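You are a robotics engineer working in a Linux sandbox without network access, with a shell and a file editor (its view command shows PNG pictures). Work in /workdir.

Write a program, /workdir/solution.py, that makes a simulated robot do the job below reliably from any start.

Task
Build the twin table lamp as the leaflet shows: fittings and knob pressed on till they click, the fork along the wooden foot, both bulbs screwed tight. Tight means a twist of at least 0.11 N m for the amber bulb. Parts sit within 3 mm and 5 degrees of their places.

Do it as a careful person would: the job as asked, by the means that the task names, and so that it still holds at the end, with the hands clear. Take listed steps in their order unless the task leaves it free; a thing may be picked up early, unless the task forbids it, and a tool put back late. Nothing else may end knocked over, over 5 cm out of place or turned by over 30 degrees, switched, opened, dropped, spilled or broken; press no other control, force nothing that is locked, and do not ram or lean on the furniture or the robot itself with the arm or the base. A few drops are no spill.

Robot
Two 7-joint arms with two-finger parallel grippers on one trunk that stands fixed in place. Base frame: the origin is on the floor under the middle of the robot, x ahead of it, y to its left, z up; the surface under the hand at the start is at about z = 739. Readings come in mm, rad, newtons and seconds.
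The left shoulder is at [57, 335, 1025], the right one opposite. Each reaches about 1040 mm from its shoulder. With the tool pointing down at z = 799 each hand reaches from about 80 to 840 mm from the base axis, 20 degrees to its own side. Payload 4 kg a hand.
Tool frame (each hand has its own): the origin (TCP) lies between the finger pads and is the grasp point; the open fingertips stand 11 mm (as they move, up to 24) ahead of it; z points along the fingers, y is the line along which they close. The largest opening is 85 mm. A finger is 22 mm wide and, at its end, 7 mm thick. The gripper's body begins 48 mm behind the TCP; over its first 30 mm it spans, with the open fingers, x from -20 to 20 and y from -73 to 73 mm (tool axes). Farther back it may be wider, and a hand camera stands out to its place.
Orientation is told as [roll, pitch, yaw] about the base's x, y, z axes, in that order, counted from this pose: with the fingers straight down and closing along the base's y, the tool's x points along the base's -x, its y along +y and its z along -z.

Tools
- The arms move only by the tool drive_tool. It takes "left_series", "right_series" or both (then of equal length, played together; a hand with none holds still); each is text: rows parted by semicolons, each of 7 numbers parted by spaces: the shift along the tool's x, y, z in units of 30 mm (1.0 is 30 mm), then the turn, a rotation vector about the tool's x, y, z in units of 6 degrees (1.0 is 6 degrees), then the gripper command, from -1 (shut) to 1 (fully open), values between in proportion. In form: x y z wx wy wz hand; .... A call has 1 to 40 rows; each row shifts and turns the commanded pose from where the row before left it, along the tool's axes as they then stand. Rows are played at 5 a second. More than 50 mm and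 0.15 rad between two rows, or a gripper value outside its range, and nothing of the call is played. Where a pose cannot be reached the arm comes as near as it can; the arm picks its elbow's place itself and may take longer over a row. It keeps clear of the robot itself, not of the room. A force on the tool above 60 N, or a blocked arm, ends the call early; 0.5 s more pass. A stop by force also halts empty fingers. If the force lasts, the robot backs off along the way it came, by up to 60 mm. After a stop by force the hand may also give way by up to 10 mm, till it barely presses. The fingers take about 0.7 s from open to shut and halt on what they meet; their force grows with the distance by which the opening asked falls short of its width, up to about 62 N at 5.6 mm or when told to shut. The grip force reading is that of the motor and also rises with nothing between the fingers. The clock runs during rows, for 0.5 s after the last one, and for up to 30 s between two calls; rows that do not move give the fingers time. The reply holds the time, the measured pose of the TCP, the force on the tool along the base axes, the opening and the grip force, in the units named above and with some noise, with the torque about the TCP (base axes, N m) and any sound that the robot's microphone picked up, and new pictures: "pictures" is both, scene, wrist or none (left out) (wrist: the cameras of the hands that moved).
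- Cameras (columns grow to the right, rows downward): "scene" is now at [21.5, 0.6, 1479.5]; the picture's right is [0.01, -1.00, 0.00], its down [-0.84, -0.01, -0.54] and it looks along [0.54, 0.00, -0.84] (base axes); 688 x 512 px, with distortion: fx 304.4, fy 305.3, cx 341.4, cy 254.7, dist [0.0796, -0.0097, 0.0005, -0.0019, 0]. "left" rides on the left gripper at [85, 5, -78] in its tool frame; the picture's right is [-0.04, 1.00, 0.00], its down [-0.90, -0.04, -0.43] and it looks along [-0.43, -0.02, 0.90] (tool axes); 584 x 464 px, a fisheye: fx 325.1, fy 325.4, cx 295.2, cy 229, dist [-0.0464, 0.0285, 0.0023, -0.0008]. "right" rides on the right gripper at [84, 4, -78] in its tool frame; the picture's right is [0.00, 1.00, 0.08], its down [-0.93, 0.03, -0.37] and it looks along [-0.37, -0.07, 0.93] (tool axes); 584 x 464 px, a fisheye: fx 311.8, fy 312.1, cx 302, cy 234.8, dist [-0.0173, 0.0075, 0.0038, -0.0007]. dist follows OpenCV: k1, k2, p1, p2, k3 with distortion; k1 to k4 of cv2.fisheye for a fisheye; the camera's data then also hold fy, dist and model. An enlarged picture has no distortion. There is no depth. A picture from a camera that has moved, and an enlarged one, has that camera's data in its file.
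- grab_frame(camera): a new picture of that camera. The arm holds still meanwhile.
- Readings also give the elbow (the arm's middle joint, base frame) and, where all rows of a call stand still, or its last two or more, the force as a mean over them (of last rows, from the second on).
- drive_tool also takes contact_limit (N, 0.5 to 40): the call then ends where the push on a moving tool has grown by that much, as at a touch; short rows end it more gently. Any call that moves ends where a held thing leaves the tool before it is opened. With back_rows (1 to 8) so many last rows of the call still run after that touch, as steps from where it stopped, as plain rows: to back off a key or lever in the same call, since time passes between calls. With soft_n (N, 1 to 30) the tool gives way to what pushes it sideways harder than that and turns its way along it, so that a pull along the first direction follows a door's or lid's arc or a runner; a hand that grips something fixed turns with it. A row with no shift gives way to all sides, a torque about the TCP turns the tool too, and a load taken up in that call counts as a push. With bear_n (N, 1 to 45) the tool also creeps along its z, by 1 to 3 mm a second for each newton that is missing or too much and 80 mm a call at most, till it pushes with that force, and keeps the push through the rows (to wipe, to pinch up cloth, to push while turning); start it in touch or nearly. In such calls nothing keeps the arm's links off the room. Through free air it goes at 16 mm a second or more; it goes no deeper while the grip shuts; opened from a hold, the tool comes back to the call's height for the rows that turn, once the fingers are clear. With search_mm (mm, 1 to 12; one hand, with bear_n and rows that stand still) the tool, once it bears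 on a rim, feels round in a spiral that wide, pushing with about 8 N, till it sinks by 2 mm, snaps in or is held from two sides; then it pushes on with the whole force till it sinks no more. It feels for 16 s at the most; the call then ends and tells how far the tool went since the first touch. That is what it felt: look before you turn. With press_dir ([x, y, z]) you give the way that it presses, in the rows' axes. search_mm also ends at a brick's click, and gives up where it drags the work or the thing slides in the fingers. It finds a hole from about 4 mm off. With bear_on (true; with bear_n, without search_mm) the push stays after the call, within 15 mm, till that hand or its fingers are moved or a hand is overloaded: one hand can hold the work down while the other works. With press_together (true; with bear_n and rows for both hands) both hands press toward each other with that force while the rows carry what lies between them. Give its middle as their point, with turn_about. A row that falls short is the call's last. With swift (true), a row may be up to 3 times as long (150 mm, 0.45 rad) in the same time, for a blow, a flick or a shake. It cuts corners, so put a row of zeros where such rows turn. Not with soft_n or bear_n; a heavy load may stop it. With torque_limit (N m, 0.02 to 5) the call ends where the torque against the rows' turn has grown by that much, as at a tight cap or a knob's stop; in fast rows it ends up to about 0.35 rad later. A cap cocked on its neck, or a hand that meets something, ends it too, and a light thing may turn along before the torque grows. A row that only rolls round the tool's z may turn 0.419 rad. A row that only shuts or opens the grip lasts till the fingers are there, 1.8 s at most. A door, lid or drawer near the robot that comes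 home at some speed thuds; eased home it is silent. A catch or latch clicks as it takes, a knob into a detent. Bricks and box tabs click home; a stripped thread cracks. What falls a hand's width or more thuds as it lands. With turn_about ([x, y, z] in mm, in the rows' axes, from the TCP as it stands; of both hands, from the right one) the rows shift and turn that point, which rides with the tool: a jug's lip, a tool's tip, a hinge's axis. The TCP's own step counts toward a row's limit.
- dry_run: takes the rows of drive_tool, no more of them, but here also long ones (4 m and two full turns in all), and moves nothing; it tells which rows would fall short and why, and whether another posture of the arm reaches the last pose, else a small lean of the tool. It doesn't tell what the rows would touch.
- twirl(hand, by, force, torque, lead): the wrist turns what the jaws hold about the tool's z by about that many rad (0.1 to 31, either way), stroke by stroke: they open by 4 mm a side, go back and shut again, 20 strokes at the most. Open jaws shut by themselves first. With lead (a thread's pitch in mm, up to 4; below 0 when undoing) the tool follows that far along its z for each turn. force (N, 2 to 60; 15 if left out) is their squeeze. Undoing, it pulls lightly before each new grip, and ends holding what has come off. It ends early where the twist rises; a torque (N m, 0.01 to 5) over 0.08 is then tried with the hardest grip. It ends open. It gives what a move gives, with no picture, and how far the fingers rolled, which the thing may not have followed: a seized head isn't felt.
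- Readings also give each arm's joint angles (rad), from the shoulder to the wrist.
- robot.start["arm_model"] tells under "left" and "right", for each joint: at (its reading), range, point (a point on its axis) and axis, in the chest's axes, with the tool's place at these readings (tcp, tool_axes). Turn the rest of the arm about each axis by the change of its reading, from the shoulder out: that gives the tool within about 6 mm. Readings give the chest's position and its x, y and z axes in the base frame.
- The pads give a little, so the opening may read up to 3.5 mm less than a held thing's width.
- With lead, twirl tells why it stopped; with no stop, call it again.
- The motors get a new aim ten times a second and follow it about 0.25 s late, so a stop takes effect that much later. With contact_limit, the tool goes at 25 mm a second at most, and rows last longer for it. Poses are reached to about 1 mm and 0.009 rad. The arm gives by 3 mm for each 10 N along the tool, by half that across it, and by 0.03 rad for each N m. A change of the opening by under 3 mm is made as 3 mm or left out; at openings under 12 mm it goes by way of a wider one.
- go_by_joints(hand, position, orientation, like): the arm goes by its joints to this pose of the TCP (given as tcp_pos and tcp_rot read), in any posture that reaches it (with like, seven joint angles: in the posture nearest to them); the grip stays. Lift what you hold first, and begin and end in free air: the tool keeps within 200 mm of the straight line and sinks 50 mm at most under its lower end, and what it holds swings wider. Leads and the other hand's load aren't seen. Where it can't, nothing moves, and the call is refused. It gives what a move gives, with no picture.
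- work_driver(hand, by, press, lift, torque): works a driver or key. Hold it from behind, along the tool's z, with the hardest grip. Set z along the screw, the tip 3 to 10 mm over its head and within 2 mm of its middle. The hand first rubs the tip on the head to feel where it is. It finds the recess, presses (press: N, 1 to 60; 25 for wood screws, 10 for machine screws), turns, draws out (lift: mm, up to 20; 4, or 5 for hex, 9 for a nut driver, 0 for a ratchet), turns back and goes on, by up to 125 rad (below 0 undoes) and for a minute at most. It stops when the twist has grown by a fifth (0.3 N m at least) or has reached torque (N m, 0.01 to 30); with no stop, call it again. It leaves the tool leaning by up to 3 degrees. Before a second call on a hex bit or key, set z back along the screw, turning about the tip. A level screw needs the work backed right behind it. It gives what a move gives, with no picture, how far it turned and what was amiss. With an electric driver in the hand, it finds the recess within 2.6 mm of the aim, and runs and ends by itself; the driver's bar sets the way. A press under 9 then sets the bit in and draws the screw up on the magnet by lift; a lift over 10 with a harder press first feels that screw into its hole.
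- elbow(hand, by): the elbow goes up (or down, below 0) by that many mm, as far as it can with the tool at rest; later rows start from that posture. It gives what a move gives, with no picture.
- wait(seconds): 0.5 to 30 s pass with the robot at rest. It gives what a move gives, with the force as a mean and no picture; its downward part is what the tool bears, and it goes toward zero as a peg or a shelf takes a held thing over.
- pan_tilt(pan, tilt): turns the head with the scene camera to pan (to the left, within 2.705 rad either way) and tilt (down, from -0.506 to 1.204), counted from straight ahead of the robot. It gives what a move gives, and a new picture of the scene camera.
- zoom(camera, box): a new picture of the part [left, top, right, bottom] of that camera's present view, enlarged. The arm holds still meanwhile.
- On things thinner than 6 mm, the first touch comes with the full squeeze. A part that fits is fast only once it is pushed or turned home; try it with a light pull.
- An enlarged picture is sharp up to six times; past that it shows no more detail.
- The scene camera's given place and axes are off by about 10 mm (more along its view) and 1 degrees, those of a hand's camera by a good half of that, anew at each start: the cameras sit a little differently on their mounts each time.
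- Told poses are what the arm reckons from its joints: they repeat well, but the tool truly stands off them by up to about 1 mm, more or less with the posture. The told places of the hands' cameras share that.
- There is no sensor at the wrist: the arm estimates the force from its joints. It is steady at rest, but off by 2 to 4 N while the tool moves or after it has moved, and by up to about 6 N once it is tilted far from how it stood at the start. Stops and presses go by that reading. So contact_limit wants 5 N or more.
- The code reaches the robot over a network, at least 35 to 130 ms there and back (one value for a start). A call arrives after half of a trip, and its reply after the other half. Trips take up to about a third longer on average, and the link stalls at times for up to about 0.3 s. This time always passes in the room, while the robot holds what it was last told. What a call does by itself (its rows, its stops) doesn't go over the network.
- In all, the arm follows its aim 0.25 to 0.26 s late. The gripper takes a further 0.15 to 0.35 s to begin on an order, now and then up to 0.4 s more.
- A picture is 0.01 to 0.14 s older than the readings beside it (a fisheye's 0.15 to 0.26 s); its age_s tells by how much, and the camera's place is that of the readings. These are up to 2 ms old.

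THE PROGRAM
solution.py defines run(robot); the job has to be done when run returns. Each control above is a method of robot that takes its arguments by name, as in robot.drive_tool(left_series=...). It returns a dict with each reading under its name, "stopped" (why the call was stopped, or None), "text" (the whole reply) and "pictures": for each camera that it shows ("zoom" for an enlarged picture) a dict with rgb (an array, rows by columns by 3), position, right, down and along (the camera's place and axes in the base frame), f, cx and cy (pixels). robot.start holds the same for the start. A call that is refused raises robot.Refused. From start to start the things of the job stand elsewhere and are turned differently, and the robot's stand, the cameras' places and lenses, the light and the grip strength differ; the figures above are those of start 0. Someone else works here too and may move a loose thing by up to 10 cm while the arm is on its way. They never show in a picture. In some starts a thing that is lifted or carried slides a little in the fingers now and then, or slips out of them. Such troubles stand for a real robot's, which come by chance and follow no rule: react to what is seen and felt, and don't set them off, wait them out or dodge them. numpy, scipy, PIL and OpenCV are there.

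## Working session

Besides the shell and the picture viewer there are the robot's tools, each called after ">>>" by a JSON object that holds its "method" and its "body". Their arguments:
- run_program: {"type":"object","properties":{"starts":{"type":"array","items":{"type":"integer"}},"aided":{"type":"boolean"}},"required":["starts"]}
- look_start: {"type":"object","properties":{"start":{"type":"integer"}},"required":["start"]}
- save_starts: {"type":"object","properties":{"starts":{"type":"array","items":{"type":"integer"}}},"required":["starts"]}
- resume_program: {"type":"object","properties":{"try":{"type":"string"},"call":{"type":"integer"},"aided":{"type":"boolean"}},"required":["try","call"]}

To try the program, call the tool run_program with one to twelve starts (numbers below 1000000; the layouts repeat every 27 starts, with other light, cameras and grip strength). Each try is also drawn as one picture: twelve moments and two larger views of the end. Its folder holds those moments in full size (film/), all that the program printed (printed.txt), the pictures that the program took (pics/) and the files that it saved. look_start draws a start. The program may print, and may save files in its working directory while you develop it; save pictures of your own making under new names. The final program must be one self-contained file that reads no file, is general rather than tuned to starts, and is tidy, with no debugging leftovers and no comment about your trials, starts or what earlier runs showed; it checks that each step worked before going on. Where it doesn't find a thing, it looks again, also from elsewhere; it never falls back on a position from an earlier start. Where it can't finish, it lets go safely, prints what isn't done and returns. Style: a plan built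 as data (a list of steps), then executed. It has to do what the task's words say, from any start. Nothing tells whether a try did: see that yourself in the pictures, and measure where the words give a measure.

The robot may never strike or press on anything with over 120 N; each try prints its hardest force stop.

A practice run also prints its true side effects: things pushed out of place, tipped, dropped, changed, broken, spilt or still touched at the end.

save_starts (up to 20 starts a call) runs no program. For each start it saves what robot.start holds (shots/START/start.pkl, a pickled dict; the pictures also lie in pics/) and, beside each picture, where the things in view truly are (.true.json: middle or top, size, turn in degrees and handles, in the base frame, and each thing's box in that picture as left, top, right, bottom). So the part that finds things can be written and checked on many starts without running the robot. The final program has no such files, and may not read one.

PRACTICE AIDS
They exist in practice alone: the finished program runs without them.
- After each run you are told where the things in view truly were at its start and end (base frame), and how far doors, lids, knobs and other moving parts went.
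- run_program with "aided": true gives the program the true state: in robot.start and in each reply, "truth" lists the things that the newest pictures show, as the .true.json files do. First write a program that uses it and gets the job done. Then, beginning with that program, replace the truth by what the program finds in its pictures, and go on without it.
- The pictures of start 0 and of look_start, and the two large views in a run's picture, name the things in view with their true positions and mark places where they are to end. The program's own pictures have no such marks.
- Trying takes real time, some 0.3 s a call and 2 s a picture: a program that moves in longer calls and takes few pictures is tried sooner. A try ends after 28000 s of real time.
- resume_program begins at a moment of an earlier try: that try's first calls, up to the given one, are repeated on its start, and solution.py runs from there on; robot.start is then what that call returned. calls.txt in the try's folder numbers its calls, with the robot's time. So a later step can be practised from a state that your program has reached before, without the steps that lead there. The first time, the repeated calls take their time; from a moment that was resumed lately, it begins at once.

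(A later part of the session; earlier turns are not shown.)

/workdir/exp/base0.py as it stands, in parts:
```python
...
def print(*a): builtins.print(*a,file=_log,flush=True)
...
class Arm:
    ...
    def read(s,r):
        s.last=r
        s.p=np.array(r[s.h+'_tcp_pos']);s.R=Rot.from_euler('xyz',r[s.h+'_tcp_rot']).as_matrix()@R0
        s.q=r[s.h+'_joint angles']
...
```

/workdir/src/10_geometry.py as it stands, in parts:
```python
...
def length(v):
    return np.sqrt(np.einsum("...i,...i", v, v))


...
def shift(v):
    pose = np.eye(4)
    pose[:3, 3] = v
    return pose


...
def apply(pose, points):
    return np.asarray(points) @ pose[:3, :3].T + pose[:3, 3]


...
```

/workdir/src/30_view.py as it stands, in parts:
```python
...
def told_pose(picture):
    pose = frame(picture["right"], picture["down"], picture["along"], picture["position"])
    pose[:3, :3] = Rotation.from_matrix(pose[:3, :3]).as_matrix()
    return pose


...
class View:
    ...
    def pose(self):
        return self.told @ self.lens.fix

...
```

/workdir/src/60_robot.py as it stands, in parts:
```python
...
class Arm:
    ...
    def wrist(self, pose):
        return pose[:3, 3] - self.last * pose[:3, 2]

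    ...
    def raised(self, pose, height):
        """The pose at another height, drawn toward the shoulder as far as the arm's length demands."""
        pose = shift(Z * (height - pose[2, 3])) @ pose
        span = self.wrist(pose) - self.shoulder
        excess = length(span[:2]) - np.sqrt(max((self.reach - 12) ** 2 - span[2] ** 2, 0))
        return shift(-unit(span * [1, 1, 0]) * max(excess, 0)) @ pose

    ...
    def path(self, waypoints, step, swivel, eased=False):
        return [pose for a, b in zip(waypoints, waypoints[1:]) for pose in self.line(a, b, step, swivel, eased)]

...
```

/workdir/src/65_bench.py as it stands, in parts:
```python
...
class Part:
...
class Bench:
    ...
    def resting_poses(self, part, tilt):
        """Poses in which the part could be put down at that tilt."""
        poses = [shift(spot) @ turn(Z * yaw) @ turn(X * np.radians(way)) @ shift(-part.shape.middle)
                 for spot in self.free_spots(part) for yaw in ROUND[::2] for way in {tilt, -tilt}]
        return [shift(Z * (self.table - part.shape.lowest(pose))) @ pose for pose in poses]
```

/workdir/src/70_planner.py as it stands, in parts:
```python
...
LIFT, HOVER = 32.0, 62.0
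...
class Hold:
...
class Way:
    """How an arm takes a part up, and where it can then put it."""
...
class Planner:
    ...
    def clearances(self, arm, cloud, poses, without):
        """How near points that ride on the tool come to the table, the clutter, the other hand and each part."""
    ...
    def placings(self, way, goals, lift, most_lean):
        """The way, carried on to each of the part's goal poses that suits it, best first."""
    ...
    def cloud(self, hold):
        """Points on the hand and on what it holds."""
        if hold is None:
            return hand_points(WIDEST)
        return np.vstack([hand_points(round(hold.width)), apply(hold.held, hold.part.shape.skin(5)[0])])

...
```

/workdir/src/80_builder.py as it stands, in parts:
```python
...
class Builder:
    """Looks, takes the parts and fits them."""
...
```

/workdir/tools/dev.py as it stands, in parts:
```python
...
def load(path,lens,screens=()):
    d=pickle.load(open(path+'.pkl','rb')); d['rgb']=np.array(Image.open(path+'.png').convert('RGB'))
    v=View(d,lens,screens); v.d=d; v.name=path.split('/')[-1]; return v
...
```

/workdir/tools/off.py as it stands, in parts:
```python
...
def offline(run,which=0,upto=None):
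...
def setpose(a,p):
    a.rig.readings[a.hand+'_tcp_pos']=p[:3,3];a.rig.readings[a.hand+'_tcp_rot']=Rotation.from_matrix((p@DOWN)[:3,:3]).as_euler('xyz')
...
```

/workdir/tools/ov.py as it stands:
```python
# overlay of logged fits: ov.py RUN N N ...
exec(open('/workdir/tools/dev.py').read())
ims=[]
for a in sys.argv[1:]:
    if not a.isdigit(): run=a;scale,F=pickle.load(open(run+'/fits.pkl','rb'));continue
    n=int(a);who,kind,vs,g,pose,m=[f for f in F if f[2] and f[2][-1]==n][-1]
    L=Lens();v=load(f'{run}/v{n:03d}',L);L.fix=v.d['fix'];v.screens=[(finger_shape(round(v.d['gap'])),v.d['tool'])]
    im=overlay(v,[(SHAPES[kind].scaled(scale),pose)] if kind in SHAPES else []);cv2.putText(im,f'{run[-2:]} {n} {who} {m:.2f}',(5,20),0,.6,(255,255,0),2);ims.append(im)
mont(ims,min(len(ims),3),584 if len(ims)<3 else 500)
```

>>> {"method": "run_program", "body": {"starts": [83,162,190,140,194,141]}}

```text
start 83: the program ran to its end; ended at 968 s after 449 calls; force stops 0; side effects: tl bulb1 is still touched; picture: runs/034_start83/film.png
truly, at the start (base frame, mm): wooden lamp foot middle [598.0, 7.0, 761.0], turned -87.0 degrees; drilled pipe shade middle [753.0, 242.0, 767.0], turned -80.0 degrees; drilled pipe shade middle [565.0, 219.0, 767.0], turned 50.0 degrees; black dimmer knob middle [519.0, -300.0, 743.0], turned 56.0 degrees; white stem pipe middle [479.0, 116.0, 772.0], turned -108.0 degrees; grey pipe fork middle [777.0, 58.0, 785.0], turned -149.0 degrees; red end cap middle [625.0, 208.0, 744.0], turned 3.0 degrees; black lamp holder middle [472.0, -27.0, 757.0], turned -61.0 degrees; amber bulb middle [779.0, -237.0, 748.0], turned 170.0 degrees; black lamp holder middle [528.0, -166.0, 757.0], turned 7.0 degrees; amber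 bulb middle [680.0, 66.0, 748.0], turned 118.0 degrees; opal bulb middle [612.0, 291.0, 765.0], turned -118.0 degrees; blue gland nut middle [523.0, 339.0, 758.0], turned -118.0 degrees; white cable gland middle [566.0, 316.0, 754.0], turned -118.0 degrees; drilled parts block middle [566.0, 316.0, 745.0], turned -118.0 degrees; four-hole block middle [650.0, -234.0, 743.0], turned -92.0 degrees
truly, at the end (base frame, mm): wooden lamp foot middle [598.0, 7.0, 761.0], turned -87.0 degrees; drilled pipe shade middle [753.0, 242.0, 767.0], turned -80.0 degrees; drilled pipe shade middle [565.0, 219.0, 767.0], turned 50.0 degrees; black dimmer knob middle [574.0, -49.0, 775.0], turned 87.0 degrees; white stem pipe middle [609.0, 7.0, 807.0], turned -123.0 degrees; grey pipe fork middle [609.0, 7.0, 858.0], turned -87.0 degrees; red end cap middle [609.0, 7.0, 882.0], turned 93.0 degrees; black lamp holder middle [606.0, 65.0, 899.0], turned -137.0 degrees; amber bulb middle [612.0, -50.0, 934.0], turned 40.0 degrees; black lamp holder middle [612.0, -51.0, 899.0], turned -39.0 degrees; amber bulb middle [682.0, 65.0, 779.0], turned 117.0 degrees; peg block middle [777.0, 58.0, 753.0], turned -92.0 degrees; opal bulb middle [612.0, 291.0, 765.0], turned -118.0 degrees; table lamp leaflet middle [939.0, 11.0, 870.0], turned -88.0 degrees; grey wall plate middle [781.0, 326.0, 785.0], turned -121.0 degrees; white cable gland middle [566.0, 316.0, 754.0], turned -118.0 degrees
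second holder: the holder is not where it was
second bulb: there is no place to put the bulb down
second bulb: there is no place to put the bulb down
second bulb: there is no place to put the bulb down
second bulb: there is no place to put the bulb down
second bulb: there is no place to put the bulb down
second bulb: there is no place to put the bulb down
second bulb: there is no place to put the bulb down
second bulb: there is no place to put the bulb down
The hands are not clear: there is no place to put the bulb down
Not done: screw_in second bulb, set_on first shade, set_on second shade, straighten fork

start 162: the program ran to its end; ended at 1010 s after 451 calls; force stops 0; side effects: none; picture: runs/034_start162/film.png
truly, at the start (base frame, mm): wooden lamp foot middle [354.0, 72.0, 766.0], turned 49.0 degrees; drilled pipe shade middle [580.0, 73.0, 772.0], turned -175.0 degrees; drilled pipe shade middle [591.0, 199.0, 772.0], turned 179.0 degrees; black dimmer knob middle [698.0, -43.0, 748.0], turned 87.0 degrees; white stem pipe middle [512.0, 232.0, 777.0], turned -114.0 degrees; grey pipe fork middle [742.0, 101.0, 790.0], turned -73.0 degrees; red end cap middle [654.0, 145.0, 749.0], turned -53.0 degrees; black lamp holder middle [741.0, -167.0, 762.0], turned -96.0 degrees; amber bulb middle [597.0, -256.0, 753.0], turned -155.0 degrees; black lamp holder middle [504.0, -146.0, 762.0], turned 48.0 degrees; amber bulb middle [717.0, -95.0, 753.0], turned 179.0 degrees; four-hole block middle [592.0, -121.0, 749.0], turned -58.0 degrees; opal bulb middle [637.0, 282.0, 770.0], turned -141.0 degrees; white cable gland middle [605.0, 323.0, 759.0], turned -141.0 degrees; blue gland nut middle [574.0, 361.0, 763.0], turned -141.0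 degrees; drilled parts block middle [605.0, 323.0, 750.0], turned -141.0 degrees
truly, at the end (base frame, mm): wooden lamp foot middle [354.0, 72.0, 766.0], turned 49.0 degrees; drilled pipe shade middle [384.0, 123.0, 930.0], turned -160.0 degrees; drilled pipe shade middle [308.0, 37.0, 930.0], turned 148.0 degrees; black dimmer knob middle [410.0, 96.0, 781.0], turned 146.0 degrees; white stem pipe middle [346.0, 80.0, 812.0], turned -136.0 degrees; grey pipe fork middle [346.0, 80.0, 862.0], turned -131.0 degrees; red end cap middle [346.0, 80.0, 887.0], turned -88.0 degrees; black lamp holder middle [384.0, 123.0, 904.0], turned -51.0 degrees; amber bulb middle [384.0, 123.0, 939.0], turned -127.0 degrees; black lamp holder middle [307.0, 36.0, 904.0], turned -34.0 degrees; amber bulb middle [308.0, 36.0, 939.0], turned -114.0 degrees; cream lamp holder middle [576.0, 474.0, 758.0], turned -47.0 degrees; slim shade jar middle [706.0, 531.0, 789.0], turned -74.0 degrees; blue gland nut middle [574.0, 361.0, 763.0], turned -141.0 degrees; silver reflector cone middle [641.0, 432.0, 756.0], turned 40.0 degrees; white cable gland middle [605.0, 323.0, 759.0], turned -141.0 degrees
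The lamp is built.

start 190: the program ran to its end; ended at 1242 s after 576 calls; force stops 0; side effects: none; picture: runs/034_start190/film.png
truly, at the start (base frame, mm): wooden lamp foot middle [523.0, -19.0, 770.0], turned 10.0 degrees; drilled pipe shade middle [609.0, 164.0, 776.0], turned -119.0 degrees; drilled pipe shade middle [767.0, 223.0, 776.0], turned -137.0 degrees; black dimmer knob middle [616.0, 241.0, 751.0], turned 19.0 degrees; white stem pipe middle [627.0, 109.0, 781.0], turned -62.0 degrees; grey pipe fork middle [703.0, 24.0, 788.0], turned -67.0 degrees; red end cap middle [802.0, 51.0, 752.0], turned 50.0 degrees; black lamp holder middle [503.0, -253.0, 765.0], turned 154.0 degrees; amber bulb middle [710.0, -351.0, 756.0], turned -74.0 degrees; black lamp holder middle [499.0, -131.0, 765.0], turned 50.0 degrees; amber bulb middle [750.0, -224.0, 756.0], turned -120.0 degrees; four-hole block middle [622.0, -216.0, 752.0], turned -96.0 degrees; blue gland nut middle [611.0, 303.0, 766.0], turned -96.0 degrees; white cable gland middle [660.0, 298.0, 762.0], turned -96.0 degrees; drilled parts block middle [660.0, 298.0, 754.0], turned -96.0 degrees; opal bulb middle [713.0, 292.0, 774.0], turned -96.0 degrees
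truly, at the end (base frame, mm): wooden lamp foot middle [523.0, -19.0, 770.0], turned 10.0 degrees; drilled pipe shade middle [462.0, -18.0, 938.0], turned -58.0 degrees; drilled pipe shade middle [579.0, 3.0, 938.0], turned 178.0 degrees; black dimmer knob middle [582.0, -36.0, 785.0], turned 79.0 degrees; white stem pipe middle [521.0, -7.0, 817.0], turned -31.0 degrees; grey pipe fork middle [521.0, -7.0, 869.0], turned -170.0 degrees; red end cap middle [521.0, -7.0, 894.0], turned 54.0 degrees; black lamp holder middle [462.0, -17.0, 911.0], turned -176.0 degrees; amber bulb middle [579.0, 3.0, 947.0], turned 70.0 degrees; black lamp holder middle [580.0, 3.0, 911.0], turned 65.0 degrees; amber bulb middle [462.0, -17.0, 947.0], turned -4.0 degrees; cream lamp holder middle [680.0, 377.0, 761.0], turned -48.0 degrees; blue gland nut middle [611.0, 303.0, 766.0], turned -96.0 degrees; slim shade jar middle [789.0, 440.0, 785.0], turned -62.0 degrees; white cable gland middle [660.0, 298.0, 762.0], turned -96.0 degrees; drilled parts block middle [660.0, 298.0, 754.0], turned -96.0 degrees
first shade: the shade slipped out of the fingers
The lamp is built.

start 140: the program ran to its end; ended at 1268 s after 569 calls; force stops 0; side effects: none; picture: runs/034_start140/film.png
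truly, at the start (base frame, mm): wooden lamp foot middle [531.0, 33.0, 763.0], turned 84.0 degrees; drilled pipe shade middle [505.0, 184.0, 769.0], turned -51.0 degrees; drilled pipe shade middle [675.0, -18.0, 769.0], turned -34.0 degrees; black dimmer knob middle [592.0, 250.0, 745.0], turned 42.0 degrees; white stem pipe middle [643.0, 45.0, 774.0], turned -62.0 degrees; grey pipe fork middle [755.0, 91.0, 787.0], turned 0.0 degrees; red end cap middle [726.0, -118.0, 746.0], turned -155.0 degrees; black lamp holder middle [813.0, -274.0, 759.0], turned -4.0 degrees; amber bulb middle [668.0, 147.0, 750.0], turned 157.0 degrees; black lamp holder middle [540.0, -281.0, 759.0], turned 109.0 degrees; amber bulb middle [492.0, -128.0, 750.0], turned -170.0 degrees; opal bulb middle [675.0, 273.0, 767.0], turned -140.0 degrees; white cable gland middle [642.0, 312.0, 756.0], turned -140.0 degrees; blue gland nut middle [610.0, 350.0, 760.0], turned -140.0 degrees; four-hole block middle [653.0, -205.0, 745.0], turned -107.0 degrees; drilled parts block middle [642.0, 312.0, 747.0], turned -140.0 degrees
truly, at the end (base frame, mm): wooden lamp foot middle [531.0, 32.0, 763.0], turned 84.0 degrees; drilled pipe shade middle [526.0, 92.0, 929.0], turned -141.0 degrees; drilled pipe shade middle [513.0, -25.0, 929.0], turned -34.0 degrees; black dimmer knob middle [563.0, 84.0, 778.0], turned 12.0 degrees; white stem pipe middle [520.0, 34.0, 809.0], turned -62.0 degrees; grey pipe fork middle [520.0, 34.0, 860.0], turned 84.0 degrees; red end cap middle [520.0, 34.0, 885.0], turned -170.0 degrees; black lamp holder middle [514.0, -25.0, 902.0], turned 10.0 degrees; amber bulb middle [513.0, -25.0, 938.0], turned 154.0 degrees; black lamp holder middle [525.0, 92.0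, 902.0], turned 154.0 degrees; amber bulb middle [525.0, 92.0, 937.0], turned -96.0 degrees; cream lamp holder middle [547.0, 416.0, 755.0], turned -49.0 degrees; blue gland nut middle [610.0, 350.0, 760.0], turned -140.0 degrees; silver reflector cone middle [664.0, 423.0, 751.0], turned 50.0 degrees; white cable gland middle [642.0, 312.0, 756.0], turned -140.0 degrees; black lamp body middle [751.0, 711.0, 793.0], turned -122.0 degrees
fork: the stem is not where it was
second holder: the holder is not where it was
The lamp is built.

start 194: the program ran to its end; ended at 1105 s after 504 calls; force stops 0; side effects: none; picture: runs/034_start194/film.png
truly, at the start (base frame, mm): wooden lamp foot middle [531.0, 33.0, 763.0], turned 84.0 degrees; drilled pipe shade middle [505.0, 184.0, 769.0], turned -51.0 degrees; drilled pipe shade middle [675.0, -18.0, 769.0], turned -34.0 degrees; black dimmer knob middle [592.0, 250.0, 745.0], turned 42.0 degrees; white stem pipe middle [643.0, 45.0, 774.0], turned -62.0 degrees; grey pipe fork middle [755.0, 91.0, 787.0], turned 0.0 degrees; red end cap middle [726.0, -118.0, 746.0], turned -155.0 degrees; black lamp holder middle [813.0, -274.0, 759.0], turned -4.0 degrees; amber bulb middle [669.0, 148.0, 750.0], turned 157.0 degrees; black lamp holder middle [540.0, -281.0, 759.0], turned 109.0 degrees; amber bulb middle [495.0, -129.0, 750.0], turned -170.0 degrees; four-hole block middle [653.0, -205.0, 745.0], turned -107.0 degrees; opal bulb middle [675.0, 273.0, 767.0], turned -140.0 degrees; white cable gland middle [642.0, 312.0, 756.0], turned -140.0 degrees; blue gland nut middle [610.0, 350.0, 760.0], turned -140.0 degrees; drilled parts block middle [642.0, 312.0, 747.0], turned -140.0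 degrees
truly, at the end (base frame, mm): wooden lamp foot middle [531.0, 32.0, 763.0], turned 84.0 degrees; drilled pipe shade middle [525.0, 92.0, 929.0], turned -141.0 degrees; drilled pipe shade middle [514.0, -24.0, 929.0], turned -49.0 degrees; black dimmer knob middle [563.0, 84.0, 778.0], turned 13.0 degrees; white stem pipe middle [519.0, 34.0, 809.0], turned -63.0 degrees; grey pipe fork middle [519.0, 34.0, 860.0], turned -96.0 degrees; red end cap middle [519.0, 34.0, 885.0], turned -145.0 degrees; black lamp holder middle [513.0, -25.0, 902.0], turned 22.0 degrees; amber bulb middle [513.0, -25.0, 937.0], turned 48.0 degrees; black lamp holder middle [526.0, 92.0, 902.0], turned 153.0 degrees; amber bulb middle [526.0, 92.0, 938.0], turned -95.0 degrees; cream lamp holder middle [547.0, 416.0, 755.0], turned -49.0 degrees; silver reflector cone middle [664.0, 423.0, 751.0], turned 50.0 degrees; blue gland nut middle [610.0, 350.0, 760.0], turned -140.0 degrees; black lamp body middle [751.0, 711.0, 793.0], turned -122.0 degrees; white cable gland middle [642.0, 312.0, 756.0], turned -140.0 degrees
cap: the cap is not where it was
The lamp is built.

start 141: the program ran to its end; ended at 1002 s after 432 calls; force stops 0; side effects: none; picture: runs/034_start141/film.png
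truly, at the start (base frame, mm): wooden lamp foot middle [597.0, 17.0, 767.0], turned -91.0 degrees; drilled pipe shade middle [660.0, 168.0, 773.0], turned 96.0 degrees; drilled pipe shade middle [763.0, 199.0, 773.0], turned 47.0 degrees; black dimmer knob middle [734.0, -77.0, 749.0], turned 139.0 degrees; white stem pipe middle [467.0, 147.0, 778.0], turned -131.0 degrees; grey pipe fork middle [745.0, 79.0, 785.0], turned 151.0 degrees; red end cap middle [630.0, 276.0, 750.0], turned -141.0 degrees; black lamp holder middle [456.0, 64.0, 763.0], turned 180.0 degrees; amber bulb middle [411.0, -11.0, 754.0], turned 162.0 degrees; black lamp holder middle [601.0, -280.0, 763.0], turned -39.0 degrees; amber bulb middle [743.0, -240.0, 754.0], turned 6.0 degrees; blue gland nut middle [530.0, 289.0, 764.0], turned -60.0 degrees; four-hole block middle [591.0, -174.0, 750.0], turned -92.0 degrees; white cable gland middle [572.0, 314.0, 760.0], turned -60.0 degrees; opal bulb middle [616.0, 340.0, 771.0], turned -60.0 degrees; drilled parts block middle [572.0, 314.0, 752.0], turned -60.0 degrees
truly, at the end (base frame, mm): wooden lamp foot middle [598.0, 17.0, 767.0], turned -91.0 degrees; drilled pipe shade middle [610.0, 75.0, 931.0], turned 66.0 degrees; drilled pipe shade middle [609.0, -42.0, 931.0], turned 32.0 degrees; black dimmer knob middle [571.0, -37.0, 782.0], turned 154.0 degrees; white stem pipe middle [609.0, 17.0, 813.0], turned -131.0 degrees; grey pipe fork middle [609.0, 17.0, 863.0], turned 90.0 degrees; red end cap middle [609.0, 17.0, 888.0], turned -140.0 degrees; black lamp holder middle [609.0, -41.0, 905.0], turned 165.0 degrees; amber bulb middle [609.0, -41.0, 940.0], turned -122.0 degrees; black lamp holder middle [609.0, 75.0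, 905.0], turned -9.0 degrees; amber bulb middle [609.0, 74.0, 940.0], turned -128.0 degrees; cream lamp holder middle [570.0, 402.0, 759.0], turned -119.0 degrees; silver reflector cone middle [637.0, 418.0, 757.0], turned 101.0 degrees; opal bulb middle [616.0, 340.0, 771.0], turned -60.0 degrees; slim shade jar middle [756.0, 499.0, 786.0], turned -140.0 degrees; white cable gland middle [572.0, 314.0, 760.0], turned -60.0 degrees
The lamp is built.
```

```bash
cd /workdir && awk '/STEP screw_in second bulb/,0' runs/034_start83/log.txt | cut -c1-200 | head -42; echo; grep -B8 -A3 "TROUBLE the shade slipped" runs/034_start190/log.txt | cut -c1-220; grep "found" runs/034_start190/log.txt | tail -2; echo;  grep -B7 "TROUBLE" runs/034_start140/log.txt | cut -c1-150 | grep "fit\|TROU"; grep -h -B3 "TROUBLE the \(cap\|holder\)" runs/034_start{194,83}/log.txt | cut -c1-150 | grep "fit\|TROU"
```

```text
STEP screw_in second bulb call 422 cpu 122
 #423 l t 911.3 [468.9 560.5 1019.1] F [0. -0.4 2.7] gap 85.2 J [-0.4 0.4 0.2 1.4 -0.1 1.3 0.6] 
 #424 dry_run l every row is in reach
 #425 dry_run r every row is in reach
 #426 dry_run l every row is in reach
 #427 dry_run l every row is in reach
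way 4 left cost 37.7 width 34 lean 0 -71 [679.3 57.1 764.4] [609.6 78.9 950.5]
 #428 dry_run l every row is in reach
way 4 left cost 12.5 width 34 lean -8 -7 [680.9 58.2 764.2] [416.4 -1.3 764.2]
 #429 l t 918.4 [641.2 81.1 1002.3] F [-0.9 0.6 1.4] gap 42.0 J [0.4 0.9 0.1 0.5 -0.2 1.8 -0.9] 
fit spot_foot foot [430] d [1.1 -1.2 0. ] rot [0. 0. 0.1] m 0.78
 #431 l {'contact_limit': 12} t 922.2 [657.3 76.5 943.5] F [-0.6 -0.2 3.4] gap 42.0 J [0.4 1. 0.1 0.6 -0.2 1.7 -0.9] 
fit spot_foot foot [432] d [1.1 -1.2 0. ] rot [0. 0. 0.1] m 0.77
 #433 l {'contact_limit': 12} t 926.0 [671.6 68.7 885. ] F [-1.7 -0.1 1.4] gap 42.0 J [0.4 1.1 0.1 0.6 -0.2 1.6 -0.9] 
fit spot_foot foot [434] d [1.1 -1.2 0. ] rot [0. 0. 0.1] m 0.77
 #435 l {'contact_limit': 12} t 929.9 [687.9 64.2 825.3] F [-1.2 -0.9 1.8] gap 42.0 J [0.4 1.2 0.1 0.5 -0.2 1.5 -0.9] 
fit sight bulb [436] d [-4.2 -1.4 -0. ] rot [0. -0. 6.1] m 0.65
 #437 l t 931.5 [682.8 59. 796.4] F [-1.3 -0.2 1.1] gap 42.0 J [0.4 1.2 0.1 0.6 -0.2 1.4 -1. ] 
fit sight bulb [438] d [0.3 0.1 -0. ] rot [0. 0. 0.1] m 0.70
 #439 l {'contact_limit': 8} t 934.9 [680.7 56.2 764.1] F [-2.2 0.2 1.5] gap 42.0 J [0.4 1.2 0.1 0.7 -0.3 1.3 -1. ] 
 #440 l t 936.6 [680.7 56.5 764.5] F [-1.6 0. 1.7] gap 35.1 J [0.4 1.2 0.1 0.7 -0.3 1.3 -1. ] 
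 #441 l t 938.6 [681.1 56.4 796.7] F [-0.2 -0.7 1.3] gap 35.1 J [0.4 1.2 0.1 0.6 -0.3 1.4 -1. ] 
fit sight_load bulb [442] d [-0. 1.4 0.1] rot [0. 0. 0.] m 0.50
fit sight_load bulb [442] d [-0.7 2.1 -0.7] rot [-0. 4.7 -0. ] m 0.63
TROUBLE there is no place to put the bulb down
fit spot_foot foot [443] d [1.1 -1.2 0. ] rot [0. 0. 0.1] m 0.78
TROUBLE there is no place to put the bulb down
fit spot_foot foot [444] d [1.1 -1.2 0. ] rot [0. 0. 0.1] m 0.77
TROUBLE there is no place to put the bulb down
fit spot_foot foot [445] d [1.1 -1.2 0. ] rot [0. 0. 0.1] m 0.77
TROUBLE there is no place to put the bulb down
fit spot_foot foot [446] d [3.7 -1.1 0. ] rot [0. 0. 0.1] m 0.66
fit spot_foot foot [446] d [-0.3 -1.1 0. ] rot [0. 0. 0.1] m 0.66
TROUBLE there is no place to put the bulb down
fit spot_foot foot [447] d [1.2 -1.2 0. ] rot [0. 0. 0.] m 0.77
TROUBLE there is no place to put the bulb down
fit spot_foot foot [448] d [3.7 -1.1 0. ] rot [0. 0. 0.1] m 0.67
fit spot_foot foot [448] d [-0.3 -1.1 0. ] rot [0. 0. 0.1] m 0.67
TROUBLE there is no place to put the bulb down
fit spot_foot foot [449] d [1.1 -1.2 0. ] rot [0. 0. 0.] m 0.78
TROUBLE there is no place to put the bulb down
TROUBLE there is no place to put the bulb down

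fit spot_foot foot [418] d [1.6 0.7 0. ] rot [0. 0. 0.1] m 0.82
 #419 l {'contact_limit': 12} t 939.5 [598.1 165.2 870.8] F [0.1 -0.5 -0.5] gap 66.3 J [0.3 0.7 -0.1 1.5 0.1 0.8 -0.1] 
fit sight shade [420] d [0.3 -0.3 -0. ] rot [-0. 0. -0.] m 0.65
 #421 l t 941.0 [603.4 164.2 842.2] F [0.3 0.5 -1.1] gap 66.3 J [0.3 0.7 -0.1 1.5 0.1 0.8 -0.1] 
fit sight shade [422] d [-0.5 0.1 -0. ] rot [-0. 0. -0.] m 0.65
 #423 l {'contact_limit': 8} t 944.4 [606.6 163.4 810.1] F [-0.1 0.5 -0.8] gap 66.3 J [0.3 0.8 -0. 1.5 0.1 0.7 -0.1] 
 #424 l t 946.3 [606.7 163.3 810.5] F [-0.1 0.4 -0.8] gap 53.3 J [0.3 0.8 -0. 1.5 0.1 0.7 -0.1] 
 #425 l t 948.3 [607. 163.5 842.6] F [1.3 0.4 -0.9] gap 41.9 J [0.3 0.7 -0.1 1.5 0.1 0.8 -0.1] stopped in row 7 (left hand): the held thing left the tool 
TROUBLE the shade slipped out of the fingers
fit spot_foot foot [426] d [1.6 0.7 0. ] rot [0. 0. 0.1] m 0.81
 #427 l t 951.3 [599.3 165. 904.5] F [-0.1 0.5 -1.7] gap 0.0 J [0.3 0.6 -0.1 1.4 0.1 0.9 -0.1] 
 #428 l t 955.5 [470.3 561. 1019.1] F [0. -0.6 -0.6] gap 0.0 J [-0.4 0.4 0.1 1.4 -0. 1.3 0.6] 
found shade [661.8 148.3 768.9] 90 0.75
found shade [765.5 222.4 776. ] 0 0.63

fit sight_load fork [145] d [0.2 -0.7 0.5] rot [0.1 -0.1 -0.1] m 0.73
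fit sight_load fork [148] d [0. 0.8 -0.2] rot [0. 0.3 0.1] m 0.75
fit sight_seat stem [149] d [0. 2. 0.] rot [0. 0. 0.] m 0.00
fit spot_foot foot [150] d [0.1 0.1 0. ] rot [0. 0. -0.1] m 0.64
fit spot_foot foot [150] d [0.1 0.1 0. ] rot [0. 0. -0.1] m 0.64
TROUBLE the stem is not where it was
fit sight holder [296] d [-0. -1.1 -0.1] rot [0. 0. 0.] m 0.83
fit sight holder [298] d [-4.7 5.8 -0. ] rot [0. 0. 0.] m 0.02
TROUBLE the holder is not where it was
fit spot_foot foot [171] d [0.1 -0.1 0. ] rot [0. 0. -0.1] m 0.82
fit sight cap [173] d [-6.1 -3.1 0. ] rot [0. -0. 0.] m 0.00
TROUBLE the cap is not where it was
fit spot_foot foot [239] d [2.8 0.3 0. ] rot [0. 0. -0.] m 0.68
fit sight holder [241] d [5.9 6.2 0. ] rot [0. 0. -0.] m 0.00
TROUBLE the holder is not where it was
```

```bash
cd /workdir && cat >> tools/off.py <<'EOF'
def at_call(run,n):
    """bench as at call n, with the hold of the last sight_load if that was picture n"""
    k=sum(int(f[-7:-4])<=n for f in glob.glob(run+'/bench*.pkl'))-1
    rig,B,P=offline(run,k);V=[pickle.load(open(f,'rb')) for f in sorted(glob.glob(run+'/v*.pkl')) if int(f[-7:-4])<=n]
    d=[v for v in V if v['camera']=='scene'][-1];B.lamp={k:Part(kind,B.shapes[kind],p) for k,(kind,p) in d['lamp'].items()}
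    F=[f for f in pickle.load(open(run+'/fits.pkl','rb'))[1] if f[2] and f[2][-1]<=n]
    for f in F:
        if f[0]=='sight': B.loose=[p for p in B.loose if p.kind!=f[1] or length((p.pose-f[4])[:3,3])>15]
    a=rig.arms[V[-1]['camera']=='right'];setpose(a,V[-1]['tool']);a.lens.fix=V[-1]['fix']
    a.told_mount=inverse(V[-1]['tool'])@told_pose(V[-1]) if 0 else a.told_mount
    f=[f for f in F if f[0]=='sight_load'][-1]
    if f[2][-1]==n: a.hold=Hold(Part(f[1],B.shapes[f[1]],f[4]),inverse(a.pose)@f[4],V[-1]['gap'])
    b=Builder.__new__(Builder);b.rig,b.bench,b.planner=rig,B,P
    return b,a
EOF
cat > /tmp/a.py <<'EOF'
exec(open('/workdir/tools/dev.py').read());exec(open('/workdir/tools/off.py').read())
b,a=at_call('runs/034_start83',442);B,P=b.bench,b.planner;print([p.kind for p in B.loose])
W=P.placings(Way(0,a,a.hold,a.pose),B.resting_poses(a.hold.part,71),LIFT,1.25);print(len(W),[round(w.cost,1) for w in W[:10]])
start,end=a.pose,shift(Z*LIFT)@W[0].place;cloud=P.cloud(a.hold)
print(length(a.wrist(start)-a.shoulder),a.reach,P.clearances(a,cloud,[start,end],a.hold.part))
for floor in B.table+np.arange(115,330,35):
    rises = [(pose, floor - apply(pose, cloud)[:, 2].min()) for pose in (start, end)]
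    corners = [a.raised(pose, pose[2, 3] + rise) for pose, rise in rises if rise > 5]
    poses = a.path([start, *corners, end], 15, 0.12)
    print(floor,corners[0][:3,3],all(map(a.reaches,poses[2:])),P.clearances(a,cloud,poses,a.hold.part).round())
EOF
OMP_NUM_THREADS=1 python /tmp/a.py;  OMP_NUM_THREADS=1 python tools/ov.py runs/034_start83 442 runs/034_start140 149 148
```

```text
['shade', 'shade']
30 [np.float64(0.5), np.float64(0.5), np.float64(0.5), np.float64(0.6), np.float64(0.6), np.float64(0.6), np.float64(0.6), np.float64(0.6), np.float64(0.6), np.float64(0.6)]
703.6209827870441 727.1592944500187 [31.27 41.82 30.   14.14 30.   42.4  19.26 21.38 30.    8.99 30.   30.   30.  ]
847.8544614732307 [678.57  57.37 880.43] True [ 32.  45.  30.  24.  30.  12. -10.  -3.  11.  -9.  -3.  30.  30.]
882.8544614732307 [670.07  60.62 915.43] True [ 32.  46.  30.  24.  30.  40.  -1.   1.  32. -10.  13.  30.  30.]
917.8544614732307 [659.78  64.55 950.43] True [32. 47. 30. 23. 30. 38. 15. 21. 30. -3. 30. 30. 30.]
952.8544614732307 [647.59  69.22 985.43] True [32. 47. 30. 23. 30. 36. 14. 21. 30.  2. 30. 30. 30.]
987.8544614732307 [ 633.39   74.64 1020.43] True [32. 47. 30. 23. 30. 36. 11. 21. 30.  1. 30. 30. 30.]
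1022.8544614732307 [ 617.05   80.9  1055.43] True [32. 48. 30. 23. 30. 35.  8. 21. 30. -0. 30. 30. 30.]
1057.8544614732307 [ 598.36   88.04 1090.43] True [32. 48. 30. 23. 30. 33.  6. 20. 30. -2. 30. 30. 30.]
```

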